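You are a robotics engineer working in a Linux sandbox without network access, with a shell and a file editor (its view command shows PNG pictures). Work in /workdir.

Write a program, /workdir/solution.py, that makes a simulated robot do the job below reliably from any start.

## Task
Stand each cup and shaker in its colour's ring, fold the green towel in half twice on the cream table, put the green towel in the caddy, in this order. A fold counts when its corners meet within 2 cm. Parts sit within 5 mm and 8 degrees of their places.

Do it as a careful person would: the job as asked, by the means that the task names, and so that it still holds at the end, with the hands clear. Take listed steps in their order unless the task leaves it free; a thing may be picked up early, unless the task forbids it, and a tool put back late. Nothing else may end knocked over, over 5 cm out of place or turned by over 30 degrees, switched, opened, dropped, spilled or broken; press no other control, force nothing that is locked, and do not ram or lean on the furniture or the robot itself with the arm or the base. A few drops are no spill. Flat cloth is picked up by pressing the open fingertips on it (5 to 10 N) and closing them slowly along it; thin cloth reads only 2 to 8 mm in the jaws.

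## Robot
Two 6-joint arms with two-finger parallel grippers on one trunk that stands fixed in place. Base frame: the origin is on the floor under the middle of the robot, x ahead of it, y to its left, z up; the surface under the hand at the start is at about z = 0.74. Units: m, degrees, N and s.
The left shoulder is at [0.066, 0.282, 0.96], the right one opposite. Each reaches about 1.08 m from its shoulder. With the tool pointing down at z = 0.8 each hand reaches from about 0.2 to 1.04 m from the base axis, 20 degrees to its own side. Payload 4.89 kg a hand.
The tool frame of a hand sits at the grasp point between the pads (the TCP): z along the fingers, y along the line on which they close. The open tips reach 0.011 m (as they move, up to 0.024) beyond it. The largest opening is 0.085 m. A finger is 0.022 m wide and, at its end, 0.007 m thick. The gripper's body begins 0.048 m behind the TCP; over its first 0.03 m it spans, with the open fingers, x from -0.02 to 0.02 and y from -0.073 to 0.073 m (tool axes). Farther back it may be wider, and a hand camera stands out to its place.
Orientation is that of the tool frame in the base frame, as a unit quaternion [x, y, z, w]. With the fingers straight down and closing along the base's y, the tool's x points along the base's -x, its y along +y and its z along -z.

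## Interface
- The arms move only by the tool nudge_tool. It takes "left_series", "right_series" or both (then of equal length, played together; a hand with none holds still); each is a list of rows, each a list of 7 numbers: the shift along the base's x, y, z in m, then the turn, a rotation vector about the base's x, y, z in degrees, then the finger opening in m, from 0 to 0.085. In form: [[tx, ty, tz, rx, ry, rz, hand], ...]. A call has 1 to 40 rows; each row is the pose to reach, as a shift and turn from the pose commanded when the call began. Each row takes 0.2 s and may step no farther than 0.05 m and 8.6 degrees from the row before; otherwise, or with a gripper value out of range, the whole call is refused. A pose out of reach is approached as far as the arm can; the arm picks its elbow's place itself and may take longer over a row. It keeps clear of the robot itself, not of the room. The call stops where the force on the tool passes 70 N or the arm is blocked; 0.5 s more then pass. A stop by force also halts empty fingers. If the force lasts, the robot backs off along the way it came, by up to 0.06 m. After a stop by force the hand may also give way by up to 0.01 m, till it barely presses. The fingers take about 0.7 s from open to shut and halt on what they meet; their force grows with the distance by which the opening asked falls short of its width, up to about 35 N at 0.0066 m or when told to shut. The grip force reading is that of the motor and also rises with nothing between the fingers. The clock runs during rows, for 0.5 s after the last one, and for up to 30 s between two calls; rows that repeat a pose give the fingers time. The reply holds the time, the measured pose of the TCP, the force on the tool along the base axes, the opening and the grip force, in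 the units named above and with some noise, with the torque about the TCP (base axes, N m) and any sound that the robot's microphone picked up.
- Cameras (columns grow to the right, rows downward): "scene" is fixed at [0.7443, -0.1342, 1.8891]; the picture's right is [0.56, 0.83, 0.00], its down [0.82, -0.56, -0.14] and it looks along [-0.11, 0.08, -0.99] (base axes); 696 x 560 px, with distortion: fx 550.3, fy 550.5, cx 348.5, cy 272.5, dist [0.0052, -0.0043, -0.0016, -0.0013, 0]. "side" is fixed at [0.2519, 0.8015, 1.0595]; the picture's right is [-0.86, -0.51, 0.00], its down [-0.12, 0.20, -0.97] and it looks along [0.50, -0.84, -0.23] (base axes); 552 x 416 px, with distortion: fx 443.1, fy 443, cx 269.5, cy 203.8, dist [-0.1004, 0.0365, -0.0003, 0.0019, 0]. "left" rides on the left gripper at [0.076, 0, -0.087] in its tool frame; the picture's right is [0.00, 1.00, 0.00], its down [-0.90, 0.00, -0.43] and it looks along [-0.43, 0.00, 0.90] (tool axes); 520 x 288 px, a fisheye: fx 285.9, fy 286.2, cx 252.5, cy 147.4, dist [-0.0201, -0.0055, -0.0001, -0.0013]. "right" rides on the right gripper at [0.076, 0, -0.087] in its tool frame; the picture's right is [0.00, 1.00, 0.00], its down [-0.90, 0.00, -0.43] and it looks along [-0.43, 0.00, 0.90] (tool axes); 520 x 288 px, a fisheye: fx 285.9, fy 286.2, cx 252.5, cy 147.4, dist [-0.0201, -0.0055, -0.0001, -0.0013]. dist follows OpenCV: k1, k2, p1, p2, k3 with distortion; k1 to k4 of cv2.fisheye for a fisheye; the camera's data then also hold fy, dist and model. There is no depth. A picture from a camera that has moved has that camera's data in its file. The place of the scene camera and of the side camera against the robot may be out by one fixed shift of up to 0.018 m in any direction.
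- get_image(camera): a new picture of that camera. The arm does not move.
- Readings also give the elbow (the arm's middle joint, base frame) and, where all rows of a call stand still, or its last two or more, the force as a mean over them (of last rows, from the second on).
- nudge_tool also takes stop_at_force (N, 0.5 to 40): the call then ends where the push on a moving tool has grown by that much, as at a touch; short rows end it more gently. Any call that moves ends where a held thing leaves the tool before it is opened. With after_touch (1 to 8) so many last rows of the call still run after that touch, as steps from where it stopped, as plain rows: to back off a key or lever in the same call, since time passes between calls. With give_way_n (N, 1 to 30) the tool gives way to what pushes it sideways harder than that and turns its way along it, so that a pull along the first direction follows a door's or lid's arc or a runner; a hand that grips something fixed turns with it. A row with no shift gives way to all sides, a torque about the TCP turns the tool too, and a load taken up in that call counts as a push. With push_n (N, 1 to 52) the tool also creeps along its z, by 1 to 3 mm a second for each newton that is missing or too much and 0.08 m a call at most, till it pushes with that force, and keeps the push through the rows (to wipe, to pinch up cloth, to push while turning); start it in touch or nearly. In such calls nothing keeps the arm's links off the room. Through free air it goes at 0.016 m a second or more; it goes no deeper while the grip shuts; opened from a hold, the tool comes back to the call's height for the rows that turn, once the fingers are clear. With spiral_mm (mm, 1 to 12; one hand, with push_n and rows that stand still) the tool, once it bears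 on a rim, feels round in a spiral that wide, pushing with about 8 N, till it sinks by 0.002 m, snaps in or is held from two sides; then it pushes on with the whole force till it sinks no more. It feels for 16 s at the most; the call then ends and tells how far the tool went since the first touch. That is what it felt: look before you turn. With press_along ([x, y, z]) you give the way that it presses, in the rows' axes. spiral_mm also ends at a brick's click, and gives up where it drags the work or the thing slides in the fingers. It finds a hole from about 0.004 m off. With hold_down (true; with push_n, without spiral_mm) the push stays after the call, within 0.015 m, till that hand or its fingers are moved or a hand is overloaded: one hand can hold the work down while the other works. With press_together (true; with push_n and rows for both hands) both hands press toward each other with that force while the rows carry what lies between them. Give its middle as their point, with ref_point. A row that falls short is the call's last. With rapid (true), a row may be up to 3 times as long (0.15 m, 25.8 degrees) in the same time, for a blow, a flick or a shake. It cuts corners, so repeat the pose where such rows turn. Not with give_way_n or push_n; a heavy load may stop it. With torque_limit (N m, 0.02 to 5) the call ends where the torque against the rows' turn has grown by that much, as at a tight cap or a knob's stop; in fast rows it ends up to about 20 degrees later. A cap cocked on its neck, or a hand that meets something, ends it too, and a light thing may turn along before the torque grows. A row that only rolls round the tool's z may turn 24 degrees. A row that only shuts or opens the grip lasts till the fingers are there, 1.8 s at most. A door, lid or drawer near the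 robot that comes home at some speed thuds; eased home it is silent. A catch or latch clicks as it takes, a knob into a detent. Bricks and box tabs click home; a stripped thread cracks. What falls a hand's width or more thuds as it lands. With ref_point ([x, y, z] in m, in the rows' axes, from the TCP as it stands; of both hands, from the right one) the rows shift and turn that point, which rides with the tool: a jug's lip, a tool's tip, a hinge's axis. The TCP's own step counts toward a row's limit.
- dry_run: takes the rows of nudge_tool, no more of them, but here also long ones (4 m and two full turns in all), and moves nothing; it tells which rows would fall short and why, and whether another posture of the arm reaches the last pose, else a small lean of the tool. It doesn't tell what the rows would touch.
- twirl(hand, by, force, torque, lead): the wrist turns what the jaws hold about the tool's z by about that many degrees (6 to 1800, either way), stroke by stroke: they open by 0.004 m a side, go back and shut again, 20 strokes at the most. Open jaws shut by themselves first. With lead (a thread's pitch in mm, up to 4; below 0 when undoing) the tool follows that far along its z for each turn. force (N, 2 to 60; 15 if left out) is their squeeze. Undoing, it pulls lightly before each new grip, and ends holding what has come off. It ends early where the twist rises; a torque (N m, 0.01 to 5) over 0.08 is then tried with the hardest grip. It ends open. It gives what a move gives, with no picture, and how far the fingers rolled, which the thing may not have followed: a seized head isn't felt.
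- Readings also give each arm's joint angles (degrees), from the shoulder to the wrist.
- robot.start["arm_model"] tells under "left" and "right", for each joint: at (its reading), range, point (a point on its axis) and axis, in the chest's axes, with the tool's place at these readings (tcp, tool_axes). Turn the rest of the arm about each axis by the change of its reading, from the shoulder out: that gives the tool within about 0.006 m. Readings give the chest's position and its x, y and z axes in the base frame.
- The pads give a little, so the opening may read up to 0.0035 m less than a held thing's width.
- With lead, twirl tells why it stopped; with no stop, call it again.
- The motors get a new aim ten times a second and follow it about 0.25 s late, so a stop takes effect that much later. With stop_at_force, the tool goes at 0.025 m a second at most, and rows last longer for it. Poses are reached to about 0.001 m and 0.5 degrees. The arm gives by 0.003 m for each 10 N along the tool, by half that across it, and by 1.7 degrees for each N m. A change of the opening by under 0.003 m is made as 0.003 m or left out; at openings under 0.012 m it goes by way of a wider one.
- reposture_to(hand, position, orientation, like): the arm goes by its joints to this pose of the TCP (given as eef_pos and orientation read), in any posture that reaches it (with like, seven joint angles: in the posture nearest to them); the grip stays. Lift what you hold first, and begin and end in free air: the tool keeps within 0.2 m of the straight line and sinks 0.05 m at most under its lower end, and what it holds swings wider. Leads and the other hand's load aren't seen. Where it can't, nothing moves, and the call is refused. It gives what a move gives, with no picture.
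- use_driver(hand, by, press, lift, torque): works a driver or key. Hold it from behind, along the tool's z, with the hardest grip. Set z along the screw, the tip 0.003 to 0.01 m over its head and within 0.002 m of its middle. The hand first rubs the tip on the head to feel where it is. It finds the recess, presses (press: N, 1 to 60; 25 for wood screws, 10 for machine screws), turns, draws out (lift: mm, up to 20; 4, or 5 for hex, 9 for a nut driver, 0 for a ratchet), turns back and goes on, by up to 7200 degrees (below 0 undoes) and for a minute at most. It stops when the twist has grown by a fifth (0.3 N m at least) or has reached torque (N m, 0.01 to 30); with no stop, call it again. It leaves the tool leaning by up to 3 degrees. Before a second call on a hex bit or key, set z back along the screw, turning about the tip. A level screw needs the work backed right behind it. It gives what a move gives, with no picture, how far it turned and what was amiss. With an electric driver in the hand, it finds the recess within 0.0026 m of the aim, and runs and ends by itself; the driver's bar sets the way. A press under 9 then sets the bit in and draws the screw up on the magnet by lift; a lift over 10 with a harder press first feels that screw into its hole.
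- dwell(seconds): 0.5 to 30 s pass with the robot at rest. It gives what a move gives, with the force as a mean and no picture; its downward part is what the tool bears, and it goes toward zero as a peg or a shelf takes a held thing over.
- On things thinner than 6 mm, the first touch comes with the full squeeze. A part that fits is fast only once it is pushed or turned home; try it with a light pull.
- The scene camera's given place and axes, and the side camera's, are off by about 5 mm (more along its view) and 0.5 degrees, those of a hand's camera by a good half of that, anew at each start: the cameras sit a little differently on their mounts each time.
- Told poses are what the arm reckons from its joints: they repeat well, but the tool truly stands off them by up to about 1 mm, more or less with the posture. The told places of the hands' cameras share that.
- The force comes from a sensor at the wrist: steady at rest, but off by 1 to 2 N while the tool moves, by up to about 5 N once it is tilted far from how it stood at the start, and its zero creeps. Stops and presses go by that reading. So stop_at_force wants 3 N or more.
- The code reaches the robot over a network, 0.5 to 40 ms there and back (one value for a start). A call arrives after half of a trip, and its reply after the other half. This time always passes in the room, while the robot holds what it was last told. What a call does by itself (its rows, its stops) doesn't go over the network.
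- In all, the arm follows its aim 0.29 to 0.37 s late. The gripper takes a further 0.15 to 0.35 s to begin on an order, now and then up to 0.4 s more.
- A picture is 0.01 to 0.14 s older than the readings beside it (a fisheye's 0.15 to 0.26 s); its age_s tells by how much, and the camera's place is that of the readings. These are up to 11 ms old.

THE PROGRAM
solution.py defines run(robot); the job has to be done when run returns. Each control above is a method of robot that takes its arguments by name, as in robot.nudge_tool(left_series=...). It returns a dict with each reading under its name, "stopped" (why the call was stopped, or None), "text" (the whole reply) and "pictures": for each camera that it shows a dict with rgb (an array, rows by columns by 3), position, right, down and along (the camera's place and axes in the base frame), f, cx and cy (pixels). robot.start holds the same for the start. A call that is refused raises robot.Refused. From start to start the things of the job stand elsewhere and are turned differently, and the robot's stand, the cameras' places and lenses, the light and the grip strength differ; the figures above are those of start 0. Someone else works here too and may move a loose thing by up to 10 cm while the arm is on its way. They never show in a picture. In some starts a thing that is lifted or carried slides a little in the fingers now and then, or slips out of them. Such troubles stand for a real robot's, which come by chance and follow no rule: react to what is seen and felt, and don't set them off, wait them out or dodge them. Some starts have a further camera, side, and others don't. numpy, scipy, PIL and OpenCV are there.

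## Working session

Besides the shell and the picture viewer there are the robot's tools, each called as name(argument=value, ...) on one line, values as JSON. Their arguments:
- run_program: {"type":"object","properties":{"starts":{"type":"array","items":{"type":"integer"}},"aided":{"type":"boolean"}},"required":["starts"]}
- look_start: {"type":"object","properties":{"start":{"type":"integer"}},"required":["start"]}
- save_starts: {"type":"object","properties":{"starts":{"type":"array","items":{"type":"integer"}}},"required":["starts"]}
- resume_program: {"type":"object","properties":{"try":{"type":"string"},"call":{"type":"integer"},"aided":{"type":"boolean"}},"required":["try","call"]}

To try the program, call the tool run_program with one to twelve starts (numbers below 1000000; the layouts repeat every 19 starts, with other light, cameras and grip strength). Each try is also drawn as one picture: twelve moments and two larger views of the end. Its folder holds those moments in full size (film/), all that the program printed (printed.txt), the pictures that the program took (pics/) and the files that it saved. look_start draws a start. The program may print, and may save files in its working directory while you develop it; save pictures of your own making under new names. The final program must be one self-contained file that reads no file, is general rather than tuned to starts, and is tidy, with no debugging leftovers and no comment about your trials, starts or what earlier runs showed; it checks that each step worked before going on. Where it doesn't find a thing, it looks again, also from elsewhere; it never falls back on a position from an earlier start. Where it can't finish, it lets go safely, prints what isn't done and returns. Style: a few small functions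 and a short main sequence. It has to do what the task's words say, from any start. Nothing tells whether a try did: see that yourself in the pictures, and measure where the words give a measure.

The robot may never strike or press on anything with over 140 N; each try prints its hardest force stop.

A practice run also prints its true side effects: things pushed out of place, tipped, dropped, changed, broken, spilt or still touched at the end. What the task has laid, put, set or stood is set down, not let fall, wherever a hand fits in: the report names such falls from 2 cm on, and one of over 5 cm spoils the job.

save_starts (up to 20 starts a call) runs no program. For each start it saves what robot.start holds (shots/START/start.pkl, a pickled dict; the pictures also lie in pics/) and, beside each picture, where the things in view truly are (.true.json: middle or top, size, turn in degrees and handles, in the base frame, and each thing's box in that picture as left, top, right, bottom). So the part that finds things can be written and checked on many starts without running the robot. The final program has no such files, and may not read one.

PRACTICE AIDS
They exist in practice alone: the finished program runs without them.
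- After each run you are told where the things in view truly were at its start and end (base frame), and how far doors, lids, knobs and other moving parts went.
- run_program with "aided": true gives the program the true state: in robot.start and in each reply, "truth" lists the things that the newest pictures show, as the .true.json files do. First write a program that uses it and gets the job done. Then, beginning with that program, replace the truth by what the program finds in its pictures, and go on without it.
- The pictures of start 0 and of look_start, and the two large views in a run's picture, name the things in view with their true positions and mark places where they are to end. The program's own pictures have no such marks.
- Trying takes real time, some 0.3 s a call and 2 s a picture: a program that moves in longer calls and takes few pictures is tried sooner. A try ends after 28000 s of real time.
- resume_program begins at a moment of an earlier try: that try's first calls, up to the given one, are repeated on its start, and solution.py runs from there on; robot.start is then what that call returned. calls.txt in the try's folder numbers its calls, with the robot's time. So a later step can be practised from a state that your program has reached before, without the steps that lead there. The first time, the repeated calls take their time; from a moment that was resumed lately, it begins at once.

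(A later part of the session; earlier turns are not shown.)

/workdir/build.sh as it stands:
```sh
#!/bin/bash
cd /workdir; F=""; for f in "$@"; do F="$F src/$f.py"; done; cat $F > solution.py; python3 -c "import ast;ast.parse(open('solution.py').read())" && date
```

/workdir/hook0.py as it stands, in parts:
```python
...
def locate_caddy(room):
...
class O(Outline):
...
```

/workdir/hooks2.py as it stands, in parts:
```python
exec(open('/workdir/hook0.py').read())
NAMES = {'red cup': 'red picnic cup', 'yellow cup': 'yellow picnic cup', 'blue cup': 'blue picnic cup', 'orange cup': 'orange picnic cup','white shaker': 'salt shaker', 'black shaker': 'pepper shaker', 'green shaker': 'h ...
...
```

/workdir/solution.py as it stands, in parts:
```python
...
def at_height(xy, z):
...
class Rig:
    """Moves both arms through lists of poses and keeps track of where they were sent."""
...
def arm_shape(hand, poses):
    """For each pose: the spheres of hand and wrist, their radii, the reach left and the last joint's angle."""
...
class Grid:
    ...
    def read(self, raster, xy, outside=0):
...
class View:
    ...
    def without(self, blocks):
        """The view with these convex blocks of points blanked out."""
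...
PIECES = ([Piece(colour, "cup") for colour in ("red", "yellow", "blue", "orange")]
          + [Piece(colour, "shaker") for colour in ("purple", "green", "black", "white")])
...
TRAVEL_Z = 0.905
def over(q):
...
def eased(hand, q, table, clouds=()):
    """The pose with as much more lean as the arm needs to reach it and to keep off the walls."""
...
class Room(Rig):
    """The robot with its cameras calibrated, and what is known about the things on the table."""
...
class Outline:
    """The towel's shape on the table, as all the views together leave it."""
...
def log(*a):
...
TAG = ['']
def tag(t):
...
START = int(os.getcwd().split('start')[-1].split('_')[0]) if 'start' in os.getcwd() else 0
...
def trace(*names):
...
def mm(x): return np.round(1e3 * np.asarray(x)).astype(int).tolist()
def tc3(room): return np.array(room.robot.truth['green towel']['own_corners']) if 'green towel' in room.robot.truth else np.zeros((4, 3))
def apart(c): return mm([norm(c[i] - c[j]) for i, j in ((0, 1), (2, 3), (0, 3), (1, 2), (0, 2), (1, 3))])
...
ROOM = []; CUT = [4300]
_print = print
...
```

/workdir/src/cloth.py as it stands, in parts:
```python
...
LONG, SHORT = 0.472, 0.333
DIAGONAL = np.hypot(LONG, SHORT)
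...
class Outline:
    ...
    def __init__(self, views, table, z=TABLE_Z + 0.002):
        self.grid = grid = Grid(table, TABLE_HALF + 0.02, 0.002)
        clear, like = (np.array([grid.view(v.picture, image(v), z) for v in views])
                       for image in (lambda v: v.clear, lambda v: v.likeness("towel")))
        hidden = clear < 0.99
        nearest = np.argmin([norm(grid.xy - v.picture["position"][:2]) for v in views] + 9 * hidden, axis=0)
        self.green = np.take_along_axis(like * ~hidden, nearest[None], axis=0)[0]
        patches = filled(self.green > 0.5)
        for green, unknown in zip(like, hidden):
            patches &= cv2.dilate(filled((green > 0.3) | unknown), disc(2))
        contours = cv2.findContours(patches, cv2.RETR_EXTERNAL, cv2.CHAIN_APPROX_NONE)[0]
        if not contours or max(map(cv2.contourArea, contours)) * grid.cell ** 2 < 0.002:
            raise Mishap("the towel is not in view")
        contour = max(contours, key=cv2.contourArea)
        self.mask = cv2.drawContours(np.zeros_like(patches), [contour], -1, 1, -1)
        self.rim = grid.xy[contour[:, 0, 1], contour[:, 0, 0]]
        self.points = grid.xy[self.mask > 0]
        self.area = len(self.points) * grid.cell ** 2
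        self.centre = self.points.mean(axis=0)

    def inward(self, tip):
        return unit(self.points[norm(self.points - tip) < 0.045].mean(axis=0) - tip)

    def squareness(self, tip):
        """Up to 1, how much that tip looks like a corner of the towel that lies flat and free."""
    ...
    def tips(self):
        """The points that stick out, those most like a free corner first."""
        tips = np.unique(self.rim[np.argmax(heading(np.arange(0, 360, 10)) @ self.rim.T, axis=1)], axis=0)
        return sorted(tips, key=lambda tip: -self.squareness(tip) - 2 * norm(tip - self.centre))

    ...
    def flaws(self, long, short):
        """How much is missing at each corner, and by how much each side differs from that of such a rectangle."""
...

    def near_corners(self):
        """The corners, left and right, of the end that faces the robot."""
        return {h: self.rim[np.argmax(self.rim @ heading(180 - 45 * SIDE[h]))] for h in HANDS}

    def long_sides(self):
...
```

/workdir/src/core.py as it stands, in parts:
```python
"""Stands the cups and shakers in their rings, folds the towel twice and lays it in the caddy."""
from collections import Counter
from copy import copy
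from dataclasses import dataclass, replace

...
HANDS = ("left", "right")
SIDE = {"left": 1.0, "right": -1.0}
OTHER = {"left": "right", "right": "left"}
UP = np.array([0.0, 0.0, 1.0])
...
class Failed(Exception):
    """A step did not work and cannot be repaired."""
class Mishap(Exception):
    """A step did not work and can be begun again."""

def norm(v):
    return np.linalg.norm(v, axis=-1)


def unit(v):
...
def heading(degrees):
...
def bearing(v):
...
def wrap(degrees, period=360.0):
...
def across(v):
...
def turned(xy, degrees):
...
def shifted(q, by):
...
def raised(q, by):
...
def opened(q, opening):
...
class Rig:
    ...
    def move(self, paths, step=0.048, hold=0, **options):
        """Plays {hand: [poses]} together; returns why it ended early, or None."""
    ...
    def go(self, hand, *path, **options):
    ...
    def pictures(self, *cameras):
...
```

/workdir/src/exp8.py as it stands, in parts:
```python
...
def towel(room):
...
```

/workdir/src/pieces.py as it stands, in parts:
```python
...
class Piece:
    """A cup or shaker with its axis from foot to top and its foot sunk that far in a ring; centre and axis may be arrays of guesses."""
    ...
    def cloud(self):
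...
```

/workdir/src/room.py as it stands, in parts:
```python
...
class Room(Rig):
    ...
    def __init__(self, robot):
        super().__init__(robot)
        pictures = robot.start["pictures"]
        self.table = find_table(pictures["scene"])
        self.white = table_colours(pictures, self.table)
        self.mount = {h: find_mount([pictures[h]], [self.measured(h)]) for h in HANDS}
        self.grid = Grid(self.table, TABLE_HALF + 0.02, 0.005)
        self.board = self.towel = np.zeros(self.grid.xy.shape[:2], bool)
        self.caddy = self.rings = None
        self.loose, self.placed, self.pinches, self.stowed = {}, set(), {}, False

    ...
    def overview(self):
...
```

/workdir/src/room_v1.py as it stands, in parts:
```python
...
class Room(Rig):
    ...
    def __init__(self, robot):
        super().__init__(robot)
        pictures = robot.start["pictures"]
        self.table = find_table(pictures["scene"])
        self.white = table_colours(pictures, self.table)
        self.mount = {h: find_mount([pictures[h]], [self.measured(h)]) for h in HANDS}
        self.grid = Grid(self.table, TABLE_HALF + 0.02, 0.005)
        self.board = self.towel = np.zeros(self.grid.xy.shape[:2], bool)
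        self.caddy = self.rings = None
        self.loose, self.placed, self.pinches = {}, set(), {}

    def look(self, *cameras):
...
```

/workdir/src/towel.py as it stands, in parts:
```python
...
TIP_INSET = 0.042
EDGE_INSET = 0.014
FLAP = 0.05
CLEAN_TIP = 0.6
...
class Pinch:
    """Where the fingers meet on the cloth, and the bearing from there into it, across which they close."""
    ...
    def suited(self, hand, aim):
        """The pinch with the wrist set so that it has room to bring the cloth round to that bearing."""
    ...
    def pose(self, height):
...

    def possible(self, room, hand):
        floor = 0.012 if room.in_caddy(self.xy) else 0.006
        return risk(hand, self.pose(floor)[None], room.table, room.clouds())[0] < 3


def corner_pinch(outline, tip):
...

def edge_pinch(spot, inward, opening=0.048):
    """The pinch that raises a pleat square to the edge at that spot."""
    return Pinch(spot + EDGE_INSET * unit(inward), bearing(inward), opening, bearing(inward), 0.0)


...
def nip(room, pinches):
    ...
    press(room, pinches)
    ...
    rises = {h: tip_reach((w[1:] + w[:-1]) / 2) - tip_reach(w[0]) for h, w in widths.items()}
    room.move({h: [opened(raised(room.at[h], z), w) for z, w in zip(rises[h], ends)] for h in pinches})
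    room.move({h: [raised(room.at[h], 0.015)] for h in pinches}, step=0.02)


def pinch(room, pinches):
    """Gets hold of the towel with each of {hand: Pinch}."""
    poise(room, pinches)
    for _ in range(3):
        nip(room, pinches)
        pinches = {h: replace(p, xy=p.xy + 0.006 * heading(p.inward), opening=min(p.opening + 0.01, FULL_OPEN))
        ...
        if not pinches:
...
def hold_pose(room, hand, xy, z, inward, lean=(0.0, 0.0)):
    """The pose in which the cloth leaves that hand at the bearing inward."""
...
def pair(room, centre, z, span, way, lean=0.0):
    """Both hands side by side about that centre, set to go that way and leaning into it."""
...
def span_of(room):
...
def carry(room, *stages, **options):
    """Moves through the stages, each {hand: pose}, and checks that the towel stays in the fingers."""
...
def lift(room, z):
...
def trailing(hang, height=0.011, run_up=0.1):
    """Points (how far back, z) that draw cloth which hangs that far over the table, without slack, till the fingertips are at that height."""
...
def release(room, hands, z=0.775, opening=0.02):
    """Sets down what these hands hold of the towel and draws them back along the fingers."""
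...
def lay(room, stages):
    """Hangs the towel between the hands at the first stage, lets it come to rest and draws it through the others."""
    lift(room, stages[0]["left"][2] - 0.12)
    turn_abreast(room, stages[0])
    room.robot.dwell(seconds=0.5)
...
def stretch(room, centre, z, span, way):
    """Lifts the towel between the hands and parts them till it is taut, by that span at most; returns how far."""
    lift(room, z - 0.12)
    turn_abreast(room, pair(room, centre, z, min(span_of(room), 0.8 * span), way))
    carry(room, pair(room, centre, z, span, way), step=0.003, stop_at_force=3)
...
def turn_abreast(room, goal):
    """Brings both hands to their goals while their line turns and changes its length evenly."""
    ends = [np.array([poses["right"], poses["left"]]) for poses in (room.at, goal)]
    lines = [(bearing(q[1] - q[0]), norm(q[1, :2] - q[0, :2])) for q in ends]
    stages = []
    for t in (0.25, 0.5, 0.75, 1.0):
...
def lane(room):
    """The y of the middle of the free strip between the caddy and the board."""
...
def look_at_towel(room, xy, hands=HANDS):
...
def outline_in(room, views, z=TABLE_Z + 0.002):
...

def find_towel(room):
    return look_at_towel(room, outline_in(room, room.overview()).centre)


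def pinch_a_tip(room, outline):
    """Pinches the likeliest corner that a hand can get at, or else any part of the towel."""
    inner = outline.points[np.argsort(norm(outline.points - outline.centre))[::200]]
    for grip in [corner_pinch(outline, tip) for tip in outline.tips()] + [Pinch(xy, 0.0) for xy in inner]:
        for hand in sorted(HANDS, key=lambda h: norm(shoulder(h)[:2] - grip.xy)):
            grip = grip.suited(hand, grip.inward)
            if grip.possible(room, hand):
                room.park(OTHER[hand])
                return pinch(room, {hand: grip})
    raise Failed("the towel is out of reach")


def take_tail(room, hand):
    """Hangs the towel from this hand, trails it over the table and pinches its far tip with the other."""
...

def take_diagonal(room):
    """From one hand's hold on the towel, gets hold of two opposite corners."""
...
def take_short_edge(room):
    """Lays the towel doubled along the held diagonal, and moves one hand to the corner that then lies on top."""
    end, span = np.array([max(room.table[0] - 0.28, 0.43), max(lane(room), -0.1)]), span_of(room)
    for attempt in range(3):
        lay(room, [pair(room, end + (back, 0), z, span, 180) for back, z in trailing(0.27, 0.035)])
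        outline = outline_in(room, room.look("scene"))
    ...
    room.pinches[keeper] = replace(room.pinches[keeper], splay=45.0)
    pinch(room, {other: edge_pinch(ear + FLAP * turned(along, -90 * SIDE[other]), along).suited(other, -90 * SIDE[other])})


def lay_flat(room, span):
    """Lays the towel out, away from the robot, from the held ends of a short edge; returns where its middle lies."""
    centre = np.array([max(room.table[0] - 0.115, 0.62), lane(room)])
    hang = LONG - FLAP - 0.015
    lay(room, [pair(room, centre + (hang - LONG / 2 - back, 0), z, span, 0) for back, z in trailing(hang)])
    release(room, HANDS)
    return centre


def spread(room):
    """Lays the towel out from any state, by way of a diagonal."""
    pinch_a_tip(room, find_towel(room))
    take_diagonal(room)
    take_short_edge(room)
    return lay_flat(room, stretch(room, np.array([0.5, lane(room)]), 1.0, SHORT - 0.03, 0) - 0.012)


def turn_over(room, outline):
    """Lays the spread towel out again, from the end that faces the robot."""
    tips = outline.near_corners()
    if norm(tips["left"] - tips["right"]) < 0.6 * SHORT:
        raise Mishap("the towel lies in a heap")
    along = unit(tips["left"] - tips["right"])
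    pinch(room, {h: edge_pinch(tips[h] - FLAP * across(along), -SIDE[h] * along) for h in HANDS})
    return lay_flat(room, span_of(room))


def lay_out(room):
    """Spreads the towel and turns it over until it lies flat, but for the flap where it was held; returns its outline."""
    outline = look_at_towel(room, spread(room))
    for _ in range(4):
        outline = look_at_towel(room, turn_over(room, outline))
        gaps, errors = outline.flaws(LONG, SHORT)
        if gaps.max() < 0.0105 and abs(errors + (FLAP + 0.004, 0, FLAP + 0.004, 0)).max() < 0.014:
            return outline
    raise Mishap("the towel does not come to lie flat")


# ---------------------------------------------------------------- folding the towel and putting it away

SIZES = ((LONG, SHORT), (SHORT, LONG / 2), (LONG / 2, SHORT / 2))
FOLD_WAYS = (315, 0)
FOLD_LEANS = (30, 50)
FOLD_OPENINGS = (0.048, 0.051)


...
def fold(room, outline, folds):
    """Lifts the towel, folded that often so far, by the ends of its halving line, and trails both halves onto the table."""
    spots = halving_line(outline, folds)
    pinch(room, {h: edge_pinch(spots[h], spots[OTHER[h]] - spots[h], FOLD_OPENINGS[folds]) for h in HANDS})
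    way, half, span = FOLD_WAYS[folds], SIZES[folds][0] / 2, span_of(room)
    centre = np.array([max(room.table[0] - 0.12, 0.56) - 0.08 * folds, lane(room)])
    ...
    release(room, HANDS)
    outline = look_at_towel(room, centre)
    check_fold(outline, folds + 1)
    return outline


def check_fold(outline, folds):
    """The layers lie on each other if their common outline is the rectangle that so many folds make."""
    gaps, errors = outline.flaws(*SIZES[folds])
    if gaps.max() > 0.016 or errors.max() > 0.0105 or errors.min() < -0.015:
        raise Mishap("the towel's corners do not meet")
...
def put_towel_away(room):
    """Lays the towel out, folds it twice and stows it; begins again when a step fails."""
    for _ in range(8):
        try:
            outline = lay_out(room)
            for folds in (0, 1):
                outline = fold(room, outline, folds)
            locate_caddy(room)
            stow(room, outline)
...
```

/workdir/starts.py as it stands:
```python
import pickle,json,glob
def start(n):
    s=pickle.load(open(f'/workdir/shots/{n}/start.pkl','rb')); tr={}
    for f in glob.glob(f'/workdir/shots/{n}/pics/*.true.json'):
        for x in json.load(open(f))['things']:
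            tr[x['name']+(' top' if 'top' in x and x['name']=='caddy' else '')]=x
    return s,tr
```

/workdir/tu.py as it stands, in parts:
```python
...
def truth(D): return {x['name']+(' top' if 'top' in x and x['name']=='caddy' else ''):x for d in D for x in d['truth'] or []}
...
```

View /workdir/v/o.png

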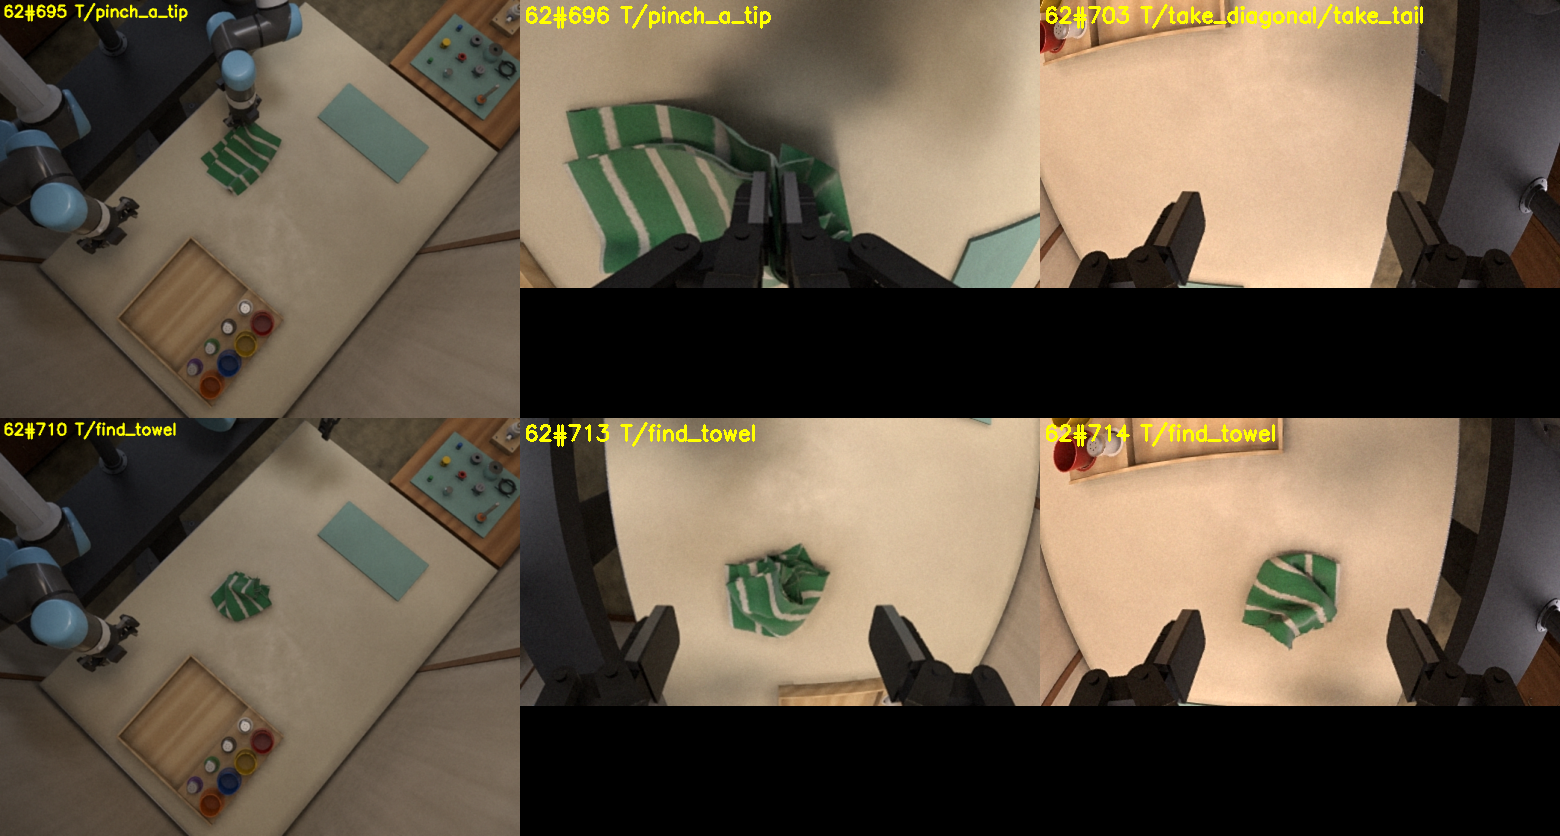

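```bash
cd /workdir && python3 - <<'EOF'
import re
def sub(path, old, new, count=1):
    s = open(path).read()
    assert s.count(old) >= 1, (path, old)
    open(path, 'w').write(s.replace(old, new, count))
c, t, k = 'src/cloth.py', 'src/towel.py', 'src/core.py'
sub(k, "from collections import Counter\n", "from collections import Counter\nfrom contextlib import suppress\n")
sub(k, '''def norm(v):''', '''class Unseen(Mishap):
    """What was looked for is not in the pictures."""


def norm(v):''')
sub(c, 'raise Mishap("the towel is not in view")', 'raise Unseen("the towel is not in view")')
sub(c, '''    def near_corners(self):
        """The corners, left and right, of the end that faces the robot."""
        return {h: self.rim[np.argmax(self.rim @ heading(180 - 45 * SIDE[h]))] for h in HANDS}
''', '''    def edge(self, way):
        """The ends, one for each hand, of the edge that faces that way."""
        return {h: self.extreme(way - 45 * SIDE[h]) for h in HANDS}

    def edge_length(self, way):
        return norm(np.subtract(*self.edge(way).values()))
''')
sub(c, '''    def inward(self, tip):''', '''    def extreme(self, way):
        return self.rim[np.argmax(heading(way) @ self.rim.T, axis=-1)]

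    def inward(self, tip):''')
sub(c, "np.unique(self.rim[np.argmax(heading(np.arange(0, 360, 10)) @ self.rim.T, axis=1)], axis=0)", "np.unique(self.extreme(np.arange(0, 360, 10)), axis=0)")

sub(t, "EDGE_INSET = 0.014\n", "")
sub(t, '''    def possible(self, room, hand):''', '''    def slack(self, spot):
        """The shift toward that spot which makes up for the cloth that the pinch draws from there."""
        toward = unit(spot - self.xy)
        return abs(toward @ across(heading(self.inward))) * self.opening / 2 * toward

    def possible(self, room, hand):''')
sub(t, '''def edge_pinch(spot, inward, opening=0.048):
    """The pinch that raises a pleat square to the edge at that spot."""
    return Pinch(spot + EDGE_INSET * unit(inward), bearing(inward), opening, bearing(inward), 0.0)
''', '''def edge_pinch(spot, inward, opening=0.048, inset=0.014, splay=0.0):
    """The pinch that raises a pleat square to the edge at that spot."""
    return Pinch(spot + inset * unit(inward), bearing(inward), opening, bearing(inward), splay)


def peel_pinch(outline):
    """The pinch that takes only the top layer of the folded towel, at its open corner."""
    tip = outline.extreme(135)
    inward = turned(outline.inward(tip), 45)
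    return edge_pinch(tip - 0.035 * across(inward), inward, 0.046, 0.004)
''')
sub(t, '''    room.move({h: [opened(raised(room.at[h], z), w) for z, w in zip(rises[h], ends)] for h in pinches})
''', '''    middle = np.mean([p.xy for p in pinches.values()], axis=0)
    room.move({h: [opened(raised(shifted(room.at[h], p.slack(middle)), z), w) for z, w in zip(rises[h], ends)]
               for h, p in pinches.items()})
''')
sub(t, '''    lift(room, stages[0]["left"][2] - 0.12)
    turn_abreast(room, stages[0])''', '''    turn_abreast(room, stages[0])''')
sub(t, '''    lift(room, z - 0.12)
    turn_abreast(room, pair(''', '''    turn_abreast(room, pair(''')
sub(t, '''    """Brings both hands to their goals while their line turns and changes its length evenly."""
    ends = [np.array([poses["right"], poses["left"]]) for poses in (room.at, goal)]
    lines = [(bearing(q[1] - q[0]), norm(q[1, :2] - q[0, :2])) for q in ends]
''', '''    """Lifts both hands and brings them to their goals while their line turns and changes its length evenly."""
    lift(room, min(goal["left"][2] - 0.12, TRAVEL_Z))
    ends = [np.array([poses["right"], poses["left"]]) for poses in (room.at, goal)]
    lines = [(90 + wrap(bearing(q[1] - q[0]) - 90), norm(q[1, :2] - q[0, :2])) for q in ends]
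''')
sub(t, '''def find_towel(room):
    return look_at_towel(room, outline_in(room, room.overview()).centre)


def pinch_a_tip(room, outline):
    """Pinches the likeliest corner that a hand can get at, or else any part of the towel."""
    inner = outline.points[np.argsort(norm(outline.points - outline.centre))[::200]]
    for grip in [corner_pinch(outline, tip) for tip in outline.tips()] + [Pinch(xy, 0.0) for xy in inner]:
''', '''def find_towel(room):
    """Looks at the towel from near by: where the overview shows it, or else all over the table."""
    with suppress(Unseen):
        return look_at_towel(room, outline_in(room, room.overview()).centre)
    for spot in [room.table + (x, y) for x in (-0.22, 0.15) for y in (0.05, -0.2, 0.35)]:
        with suppress(Unseen):
            return look_at_towel(room, look_at_towel(room, spot).centre)
    raise Failed("the towel was not found")


def pinch_a_tip(room, outline):
    """Pinches the likeliest corner that a hand can get at, or else any part of the towel."""
    inner = outline.points[np.argsort(norm(outline.points - outline.centre))[::200]]
    grips = [corner_pinch(outline, tip) for tip in outline.tips()] + [Pinch(xy, 0.0) for xy in inner]
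    for grip in [peel_pinch(outline)] * room.folded + grips:
''')
s = open(t).read()
a, b = s.index('def take_tail('), s.index('def take_diagonal(')
s = s[:a] + '''def trail(room, hand, end, path):
    """Hangs the towel from this hand and trails it out to that side; returns its outline and its far tip."""
    side, other = SIDE[hand], OTHER[hand]
    x, y = max(room.table[0] - 0.22, 0.42), np.clip(lane(room), -0.08, 0.0)
    stages = [{hand: hold_pose(room, hand, (x, y + side * (end - back)), z, -90 * side)} for back, z in path]
    room.go(other, over(room.at[other]), eased(other, pose((x, y - side * 0.45), 1.0, 90 * side), room.table))
    lift(room, 1.15)
    carry(room, {hand: hold_pose(room, hand, (x, y), 1.33, -90 * side)}, stages[0])
    carry(room, *stages[1:], step=0.035)
    outline = look_at_towel(room, (x, y - side * 0.03), [other])
    return outline, outline.rim[np.argmax(norm(outline.rim - room.at[hand][:2] - (0, 0.12 * side)))]


def take_tail(room, hand):
    """Trails the towel from this hand and pinches its far tip with the other; a short tail is trailed lower."""
    tail = 0.0
    with suppress(Unseen):
        for _ in range(3):
            outline, tip = trail(room, hand, 0.42, trailing(DIAGONAL - TIP_INSET - 0.016, 0.2))
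            tail = norm(tip - room.at[hand][:2])
            if tail < 0.27 or outline.squareness(tip) > CLEAN_TIP:
                break
    if tail < 0.27:
        outline, tip = trail(room, hand, 0.2, trailing(0.34, 0.04))
    pinch(room, {OTHER[hand]: corner_pinch(outline, tip).suited(OTHER[hand], 90 * SIDE[hand])})


''' + s[b:]
a, b = s.index('def lay_flat('), s.index('# ---------------------------------------------------------------- folding the towel')
s = s[:a] + '''def lay_flat(room, span):
    """Lays the towel out, away from the robot, from the held ends of a short edge; returns its outline."""
    centre = np.array([max(room.table[0] - 0.115, 0.62), lane(room)])
    hang = LONG - FLAP - 0.015
    lay(room, [pair(room, centre + (hang - LONG / 2 - back, 0), z, span, 0) for back, z in trailing(hang)])
    release(room, HANDS)
    return look_at_towel(room, centre)


def edge_ends(outline, way, length):
    """The ends of the edge that faces that way, which should be about that long, and the direction from right to left."""
    if outline.edge_length(way) < 0.6 * length:
        raise Mishap("the towel lies in a heap")
    tips = outline.edge(way)
    return tips, unit(tips["left"] - tips["right"])


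def unroll(room, outline, way):
    """Lays the towel out crosswise from the long edge that faces that way, so that the other long edge falls open."""
    tips, along = edge_ends(outline, way, LONG)
    pinch(room, {h: edge_pinch(tips[h] - 0.035 * SIDE[h] * along, -across(along), splay=90.0).suited(h, 0) for h in HANDS})
    end, span = np.array([0.42, lane(room)]), span_of(room)
    lay(room, [pair(room, end + (back, 0), z, span, 180) for back, z in trailing(SHORT - 0.029, run_up=0.06)])
    release(room, HANDS)
    return look_at_towel(room, end + (SHORT / 2, 0))


def turn_over(room, outline, way):
    """Lays the spread towel out again, from the short edge that faces that way."""
    tips, along = edge_ends(outline, way, SHORT)
    pinch(room, {h: edge_pinch(tips[h] - FLAP * across(along), -SIDE[h] * along).suited(h, -90 * SIDE[h]) for h in HANDS})
    return lay_flat(room, span_of(room))


def spread(room):
    """Lays the towel out from any state, by way of a diagonal; returns its outline."""
    pinch_a_tip(room, find_towel(room))
    room.folded = False
    take_diagonal(room)
    at_edge = take_short_edge(room)
    outline = lay_flat(room, stretch(room, np.array([0.42, lane(room)]), 1.25, SHORT - 0.03, 0) - 0.012)
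    if outline.edge_length(180) < SHORT - 0.04:
        outline = turn_over(room, unroll(room, outline, 90 * SIDE[at_edge]), 90)
    return outline


def lay_out(room):
    """Spreads the towel and turns it over until it lies flat, but for the flap where it was held; returns its outline."""
    outline = spread(room)
    for allowed in (0.0105, 0.012, 0.017, 0.022):
        outline = turn_over(room, outline, 180)
        gaps, errors = outline.flaws(LONG, SHORT)
        if gaps.max() < allowed and abs(errors + (FLAP + 0.004, 0, FLAP + 0.004, 0)).max() < 0.014:
            return outline
    raise Mishap("the towel does not come to lie flat")


''' + s[b:]
open(t, 'w').write(s)
sub(t, '''and moves one hand to the corner that then lies on top."""''', '''and moves one hand to the corner that then lies on top; returns that hand."""''')
sub(t, "    for attempt in range(3):\n        lay(room", "    for _ in range(3):\n        lay(room")
sub(t, '''along).suited(other, -90 * SIDE[other])})
''', '''along).suited(other, -90 * SIDE[other])})
    return other
''')
sub(t, "FOLD_LEANS = (30, 50)\nFOLD_OPENINGS = (0.048, 0.051)\n", "FOLD_LEANS = (40, 60)\nFOLD_OPENINGS = (0.048, 0.051)\nFOLD_INSETS = (0.014, 0.013)\n")
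sub(t, "FOLD_OPENINGS[folds]) for h in HANDS})\n", "FOLD_OPENINGS[folds], FOLD_INSETS[folds]) for h in HANDS})\n    room.folded = True\n")
sub(t, '''    outline = look_at_towel(room, centre)
    check_fold(outline, folds + 1)
    return outline


def check_fold(outline, folds):''', '''    return look_at_towel(room, centre)


def check_fold(outline, folds, leeway):''')
sub(t, "if gaps.max() > 0.016 or errors.max() > 0.0105 or errors.min() < -0.015:", "if max(gaps.max() - 0.02, errors.max() - 0.013, -errors.min() - 0.016) > leeway:")
sub(t, '''    for _ in range(8):
        try:
            outline = lay_out(room)
            for folds in (0, 1):
                outline = fold(room, outline, folds)
''', '''    for attempt in range(6):
        try:
            outline = lay_out(room)
            for folds in (0, 1):
                outline = fold(room, outline, folds)
                check_fold(outline, folds + 1, 0.001 * attempt)
''')
sub('src/room.py', "self.loose, self.placed, self.pinches, self.stowed = {}, set(), {}, False", "self.loose, self.placed, self.pinches = {}, set(), {}\n        self.folded = self.stowed = False")
EOF
grep -n EDGE_INSET src/towel.py; grep -n 'herb\|shaker' runs/027_start0/solution.py | head -20; sed -n 1,30p src/pieces.py; cat src/exp12.py | head -50
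```

```text
1:"""Stands the cups and shakers in their rings, folds the towel twice and lays it in the caddy."""
484:# ---------------------------------------------------------------- cups and shakers
487:            "shaker": np.array([[-0.036, 0.016], [0.0247, 0.0158], [0.0316, 0.0157], [0.036, 0.0128]])}
492:    """A cup or shaker with its axis from foot to top; centre and axis may be arrays of guesses."""
580:            capped = (surface > self.profile[1, 0]) & (self.kind == "shaker")
609:          + [Piece(colour, "shaker") for colour in ("purple", "green", "black", "white")])
669:    spots += likely_spots("outlined", views, grid, ~towel, 8)[4 * (cue == "outlined"):] * (piece.kind == "shaker")
689:RING_KINDS = ["cup"] * 4 + ["shaker"] * 4
947:    """Looks until it is known where every cup and shaker is."""
965:# ---------------------------------------------------------------- moving cups and shakers
1151:    """Moves cups and shakers, always the easiest next, until each is seen standing in its ring."""
1163:        cost, hand, piece, *move = min(moves, key=lambda m: m[0] + 1.0 * (m[2].kind == "shaker") + 0.3 * mishaps[m[2].name])
1179:    raise Failed("too many mishaps with the cups and shakers")
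1471:    shakers = [piece.cloud() for piece in room.others() if piece.colour == "green"]
1472:    return Outline([view.without(shakers) for view in views], room.table)
1767:    t = room.robot.truth.get('herb shaker')


# ---------------------------------------------------------------- cups and shakers

PROFILES = {"cup": np.array([[-0.035, 0.0273], [0.035, 0.0282]]),
            "shaker": np.array([[-0.036, 0.016], [0.0251, 0.0158], [0.0321, 0.0157], [0.036, 0.0126]])}
BOARD_Z = 0.748


@dataclass(frozen=True, eq=False)
class Piece:
    """A cup or shaker with its axis from foot to top and its foot sunk that far in a ring; centre and axis may be arrays of guesses."""
    colour: str
    kind: str
    centre: np.ndarray = None
    axis: np.ndarray = None
    sunk: float = 0.0

    @property
    def name(self):
        return f"{self.colour} {self.kind}"

    @property
    def profile(self):
        """Its circles: how far along the axis from the centre, and their radii."""
        return np.maximum(PROFILES[self.kind], PROFILES[self.kind][0] + (self.sunk, -1))

    @property
    def radius(self):
        return self.profile[:, 1].max()
RNG = np.random.default_rng(START + 400)
def pick(*a): return a[RNG.integers(len(a))]
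TIP_INSET = (0.036, 0.048)[START % 2]
def near_edge(room):
    c = tc3(room); i, j = min(((0, 3), (1, 2)), key=lambda e: c[list(e), 0].mean())
    return (i, j) if c[i, 1] > c[j, 1] else (j, i)
def marks(room, pinches, folds):
    """for each hand: [(coordinate on minus side, on plus side)] per layer, along the closing direction, in the base frame"""
    t = room.robot.truth['green towel']; own = tc(room); a, b = pinches['left'].xy, pinches['right'].xy; v = unit(a - b); u = -across(v); out = {}
    if 'ids' not in LAST:
        side = (own - (a + b) / 2) @ u > 0
        LAST['ids'] = {h: [sorted(np.argsort(-SIDE[h] * own @ v)[:2], key=lambda k: own[k] @ u)] for h in HANDS} if folds == 0 else \
            dict(left=[sorted(e, key=lambda k: own[k] @ u) for e in ((0, 3), (1, 2))])
    for h in HANDS:
        if h in LAST['ids']: out[h] = np.array([[own[k] @ u for k in e] for e in LAST['ids'][h]])
        else: c = np.array(t['corners'])[:, :2]; out[h] = np.sort(c[np.argsort(c @ v)[:2]] @ u)[None]
    return out, u
def snap(room, P, folds, t, *cams):
    old = TAG[0]; TAG[0] = 'T ' + t; room.pictures('scene', *cams); TAG[0] = old; return marks(room, P, folds)[0]
def drawn(a, b): return [mm((b[h] - a[h]) * (1, -1)) for h in HANDS]
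def trial(room, P0, folds, before):
    w, force, method = pick(0.036, 0.048, 0.06) + 0.008 * folds, pick(5, 10), pick('ol', 'pn'); P = {h: replace(p, opening=w) for h, p in P0.items()}
    press(room, P, force); M = [np.round(np.array(room.reply[h + '_moment'])[:2] @ heading(P[h].yaw), 3).item() for h in HANDS]; F = [round(room.force(h)[2], 1) for h in HANDS]
    ends = np.linspace(w, 0.014, 4)[1:]
    if method == 'ol': gather(room, HANDS, ends)
    else: room.move({h: [opened(room.at[h], x) for x in np.linspace(w, 0.014, 8)[1:]] for h in HANDS}, push_n=force)
    F2 = [round(room.force(h)[2], 1) for h in HANDS]; W = mm([room.width(h) for h in HANDS])
    shut = snap(room, P0, folds, 'shut', *HANDS)
    gather(room, HANDS, np.linspace(0.014, w, 4)[1:]); room.move({h: [raised(room.at[h], 0.015)] for h in HANDS}, step=0.02)
    after = snap(room, P0, folds, 'open')
    log('RES', folds, w, force, method, 'M', M, 'F', F, F2, W, 'ideal', round(500 * (w - 0.014)), 'drawn', *drawn(before, shut), 'left', *drawn(before, after))
    return after
def halve(room, P, folds):
    LAST.pop('ids', None); first, u = marks(room, P, folds); P0 = dict(P)
    mid = {h: first[h][:, 0].mean() + LONG / 2 if folds == 0 else first[h].mean() for h in HANDS}
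    def off(now): return {h: mid[h] + (now[h] - first[h]).mean() - P[h].xy @ u for h in HANDS}
    log('NOTE aim', folds, mm(list(off(first).values())))
    hover(room, P); now = first
    for _ in range(3 - folds): now = trial(room, P, folds, now)
    for stage, (w, end) in enumerate(((0.055 + 0.005 * folds, 0.025), (0.05 + 0.005 * folds, 0.013))):
        e = off(now); P = {h: replace(p, xy=p.xy + np.clip(e[h], -0.015, 0.015) * u, opening=w) for h, p in P.items()}
        press(room, P); gather(room, HANDS, np.append(np.linspace(w, end, 4)[1:], [0] * stage))
        room.move({h: [raised(room.at[h], 0.012)] for h in HANDS}, step=0.02)
        new = snap(room, P0, folds, 'stage%d' % stage, *HANDS)
        log('RES stage', folds, stage, 'ideal', round(500 * (w - end * (1 - stage))), 'drawn', *drawn(now, new), 'off', mm(list(off(new).values())), 'w', mm([room.width(h) for h in HANDS])); now = new
    if len(holding(room)) < 2: raise Mishap('not caught')
    return lay_doubled(room, folds)
_turn = turn_abreast
def turn_abreast(room, goal):
    _turn(room, goal)
```

```bash
cd /workdir && sed -n 1760,1775p runs/027_start0/solution.py; cat > src/only.py <<'EOF'

def stand_pieces(room):
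    tag('P'); room.overview(); locate_caddy(room)
def check_rings(room): pass
_outline_in = outline_in
def outline_in(room, views, *a):
    t = room.robot.truth.get('herb shaker'); c = np.array(t.get('middle', t.get('top'))) if t else None
    if t: views = [v.without([c + 0.04 * np.array([(x, y, z) for x in (-1, 1) for y in (-1, 1) for z in (-0.5, 1)])]) for v in views]
    return _outline_in(room, views, *a)
EOF
cat > src/exp15.py <<'EOF'

CUT[0] = 1900
FORCE = [START // 19 % 2 == 1]
log('VAR', FORCE)
_length = Outline.edge_length
def edge_length(s, way):
    r = _length(s, way); log('NOTE edge', way, TAG[0].split('/')[-1], mm(r), 'area %.2f' % (s.area / LONG / SHORT), 'true', apart(tc3(ROOM[0])), 'z', mm(tc3(ROOM[0])[:, 2] - 0.741))
    if FORCE[0] and way == 180: FORCE[0] = False; return 0.0
    return r
Outline.edge_length = edge_length
trace('unroll', 'trail')
EOF
cat > hooks3.py <<'EOF'
exec(open('/workdir/hook0.py').read())
def run(robot):
    global look_at_towel, outline_in
    room=Room(robot); locate_caddy(room); room.placed={p.name for p in PIECES}; TAG[0]='T'; board=room.board.copy(); y=lane(room)
    SH=[(LONG-0.054,SHORT),0,None]
    _lat=look_at_towel
    def look_at_towel(room,xy,hands=HANDS):
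        try: _lat(room,xy,hands)
        except Mishap: pass
        room.board=board
        o=O(np.array(xy),SH[0],SH[1],room.table); c=np.array(xy)+np.array([turned(np.array(SH[0])*k/2,SH[1]) for k in ((1,1),(-1,1),(-1,-1),(1,-1))])
        room.robot.note=lambda o:None
        room.robot.truth['green towel']=dict(own_corners=at_height(c,0.741).tolist()); return o
    _l=Room.look; Room.look=lambda s,*c:_l(s)*len(c)
    _carry=carry; DM=[9]
    def play2(s,hands,rows,options,_p=Rig.play):
        if len(hands)==2:
            a,b=[arm_shape(h,rows[:,i]) for i,h in enumerate(hands)]
            d=(norm(a[0][:,:,None]-b[0][:,None])-a[1][:,None]-b[1]).min()
            if d<0.04: BAD.append('%s hands %.3f'%(TAG[0][-30:],d))
        return _p(s,hands,rows,options)
    Rig.play=play2
    for way in (90,-90):
        TAG[0]='T%d'%way
        try:
            SH[1]=0; o=look_at_towel(room,np.array([max(room.table[0]-0.115,0.62)-0.025,y])); SH[1]=90
            o=unroll(room,o,way); SH[1]=0; o=turn_over(room,o,90); o=turn_over(room,o,180)
        except Mishap as e: _print(way,e)
    room.grip(HANDS,0); room.pinches={h:edge_pinch(np.zeros(2),heading(-90*SIDE[h])) for h in HANDS}
    room.move(pair(room,np.array([0.5,y]),0.78,0.25,0) and {h:[q] for h,q in pair(room,np.array([0.5,y]),0.78,0.25,0).items()}); TAG[0]='st'
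    lay_flat(room,stretch(room, np.array([0.42, lane(room)]), 1.25, SHORT - 0.03, 0)-0.012)
    _print('lane %.2f'%y, room.table); [_print('   ',b) for b in BAD[:8]]
EOF
./build.sh core vision pieces caddy move plan room handle cloth towel main dev full; for n in 0 2 6 7 9 12 13 15 16; do (python3 t_fake.py $n "$(cat hooks3.py)" > /tmp/k$n.txt 2>&1 &) ; done; sleep 45; cat /tmp/k{0,2,6,7,9,12,13,15,16}.txt
```

```text
    room.move({h: [shifted(room.at[h], d)] for h, d in by.items()}, step=0.005, push_n=n, hold=hold)
    for h in by: room.at[h] = room.measured(h)
def up(room, hands=HANDS, by=0.08): room.move({h: [raised(room.at[h], by)] for h in hands})
def pairs(c): return np.round(1e3 * np.array([c[0] - c[1], c[3] - c[2]]).ravel())
trace('pinch', 'find_towel', 'pinch_a_tip', 'take_tail', 'take_diagonal', 'take_short_edge', 'lay_flat', 'turn_over', 'lay_doubled', 'stow')
_outline_in = outline_in
def outline_in(room, views):
    t = room.robot.truth.get('herb shaker')
    if t and not room.placed:
        c = np.array(t['centre']); P = [Piece('green', 'cup', c + d, UP) for d in (0.004 * UP, -0.004 * UP)] if c[2] > 0.775 else [Piece('green', 'cup', c, a) for a in np.eye(3)[:2]]
        views = [v.without([p.cloud() * (1, 1, 1) for p in P]) for v in views]
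    return _outline_in(room, views)
def mm(x): return np.round(1e3 * np.asarray(x)).astype(int).tolist()
def variant():
    for k in range(1000):
        try: os.close(os.open(f'/workdir/claim/{k}', os.O_CREAT | os.O_EXCL)); return k
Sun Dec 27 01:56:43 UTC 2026
lane 0.00 [ 0.634 -0.028]
lane -0.09 [ 0.574 -0.124]
lane -0.17 [ 0.638 -0.196]
lane 0.05 [0.578 0.016]
lane 0.02 [ 0.582 -0.008]
lane -0.06 [ 0.69  -0.092]
lane -0.17 [ 0.738 -0.192]
lane -0.15 [ 0.59 -0.18]
lane 0.03 [ 0.694 -0.004]
```

```bash
cd /workdir && cat > src/only.py <<'EOF'

def stand_pieces(room):
    tag('P'); room.overview(); locate_caddy(room)
def check_rings(room): pass
_outline_in = outline_in
def outline_in(room, views, *a):
    t = room.robot.truth.get('herb shaker')
    if t:
        c = np.array(t['centre']); P = [Piece('green', 'cup', c + d, UP) for d in (0.004 * UP, -0.004 * UP)] if c[2] > 0.775 else [Piece('green', 'cup', c, a) for a in np.eye(3)[:2]]
        views = [v.without([p.cloud() for p in P]) for v in views]
    return _outline_in(room, views, *a)
EOF
./build.sh core vision pieces caddy move plan room handle cloth towel main dev full only exp15; cat > hooks4.py <<'EOF'
exec(open('/workdir/hook0.py').read())
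CUT[0]=40
EOF
timeout 200 python3 t_fake.py 1 "$(cat hooks4.py)"; grep -E '^(==|!!|PRINT|NOTE)' /tmp/fake_start1/log.txt | head -40
```

```text
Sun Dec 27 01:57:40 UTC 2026
Trying again: the towel lies in a heap
Trying again: the towel lies in a heap
Trying again: the towel lies in a heap
Trying again: the towel lies in a heap
Trying again: the towel lies in a heap
Trying again: the towel lies in a heap
Stopped: the towel could not be folded and stowed
Not done: the red cup is not in its ring; the yellow cup is not in its ring; the blue cup is not in its ring; the orange cup is not in its ring; the purple shaker is not in its ring; the green shaker is not in its ring; the black shaker is not in its ring; the white shaker is not in its ring; the towel is not folded and in the caddy
== P
== T
== T/find_towel  
== T/pinch_a_tip   
== T/pinch_a_tip/pinch  {left: } 
== T/take_diagonal  
== T/take_diagonal/take_tail  left 
== T/take_diagonal/take_tail/trail  left 0.42 ((0.517, 1.314), (0.488, 1.284), (0.395, 1.238), (0.313, 1.193), (0.237, 1.147), (0.168, 1.101), (0.106, 1.056), (0.05, 1.01), (0.0, 0.964)) 
== T/take_diagonal/take_tail/trail  left 0.42 ((0.517, 1.314), (0.488, 1.284), (0.395, 1.238), (0.313, 1.193), (0.237, 1.147), (0.168, 1.101), (0.106, 1.056), (0.05, 1.01), (0.0, 0.964)) 
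== T/take_diagonal/take_tail/trail  left 0.42 ((0.517, 1.314), (0.488, 1.284), (0.395, 1.238), (0.313, 1.193), (0.237, 1.147), (0.168, 1.101), (0.106, 1.056), (0.05, 1.01), (0.0, 0.964)) 
== T/take_diagonal/take_tail/pinch  {right: } 
NOTE span 0.4736 [415, 531, 447, 319] [468, 431, 344, 436]
== T/take_short_edge  
== T/take_short_edge/pinch  {left: } 
NOTE span 0.303 [610, 677, 580, 549] [634, 630, 533, 598]
== T/lay_flat  0.291 
NOTE edge 180 T 151 area 0.23 true [158, 213, 129, 103, 154, 258] z [0, 1, 69, 1]
== T/unroll   90.0 
NOTE edge 90.0 unroll 209 area 0.23 true [158, 213, 129, 103, 154, 258] z [0, 1, 69, 1]
!! unroll Mishap the towel lies in a heap
PRINT Trying again: the towel lies in a heap
== T/let_go_of_towel  
== T/find_towel  
== T/pinch_a_tip   
== T/pinch_a_tip/pinch  {left: } 
== T/take_diagonal  
== T/take_diagonal/take_tail  left 
== T/take_diagonal/take_tail/trail  left 0.42 ((0.517, 1.314), (0.488, 1.284), (0.395, 1.238), (0.313, 1.193), (0.237, 1.147), (0.168, 1.101), (0.106, 1.056), (0.05, 1.01), (0.0, 0.964)) 
== T/take_diagonal/take_tail/trail  left 0.42 ((0.517, 1.314), (0.488, 1.284), (0.395, 1.238), (0.313, 1.193), (0.237, 1.147), (0.168, 1.101), (0.106, 1.056), (0.05, 1.01), (0.0, 0.964)) 
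== T/take_diagonal/take_tail/trail  left 0.42 ((0.517, 1.314), (0.488, 1.284), (0.395, 1.238), (0.313, 1.193), (0.237, 1.147), (0.168, 1.101), (0.106, 1.056), (0.05, 1.01), (0.0, 0.964)) 
== T/take_diagonal/take_tail/pinch  {right: } 
NOTE span 0.4736 [415, 531, 447, 319] [468, 431, 344, 436]
== T/take_short_edge  
== T/take_short_edge/pinch  {left: } 
NOTE span 0.303 [610, 677, 580, 549] [634, 630, 533, 598]
== T/lay_flat  0.291 
NOTE edge 180 T 151 area 0.23 true [158, 213, 129, 103, 154, 258] z [0, 1, 69, 1]
== T/unroll   90.0 
NOTE edge 90.0 unroll 209 area 0.23 true [158, 213, 129, 103, 154, 258] z [0, 1, 69, 1]
!! unroll Mishap the towel lies in a heap
```

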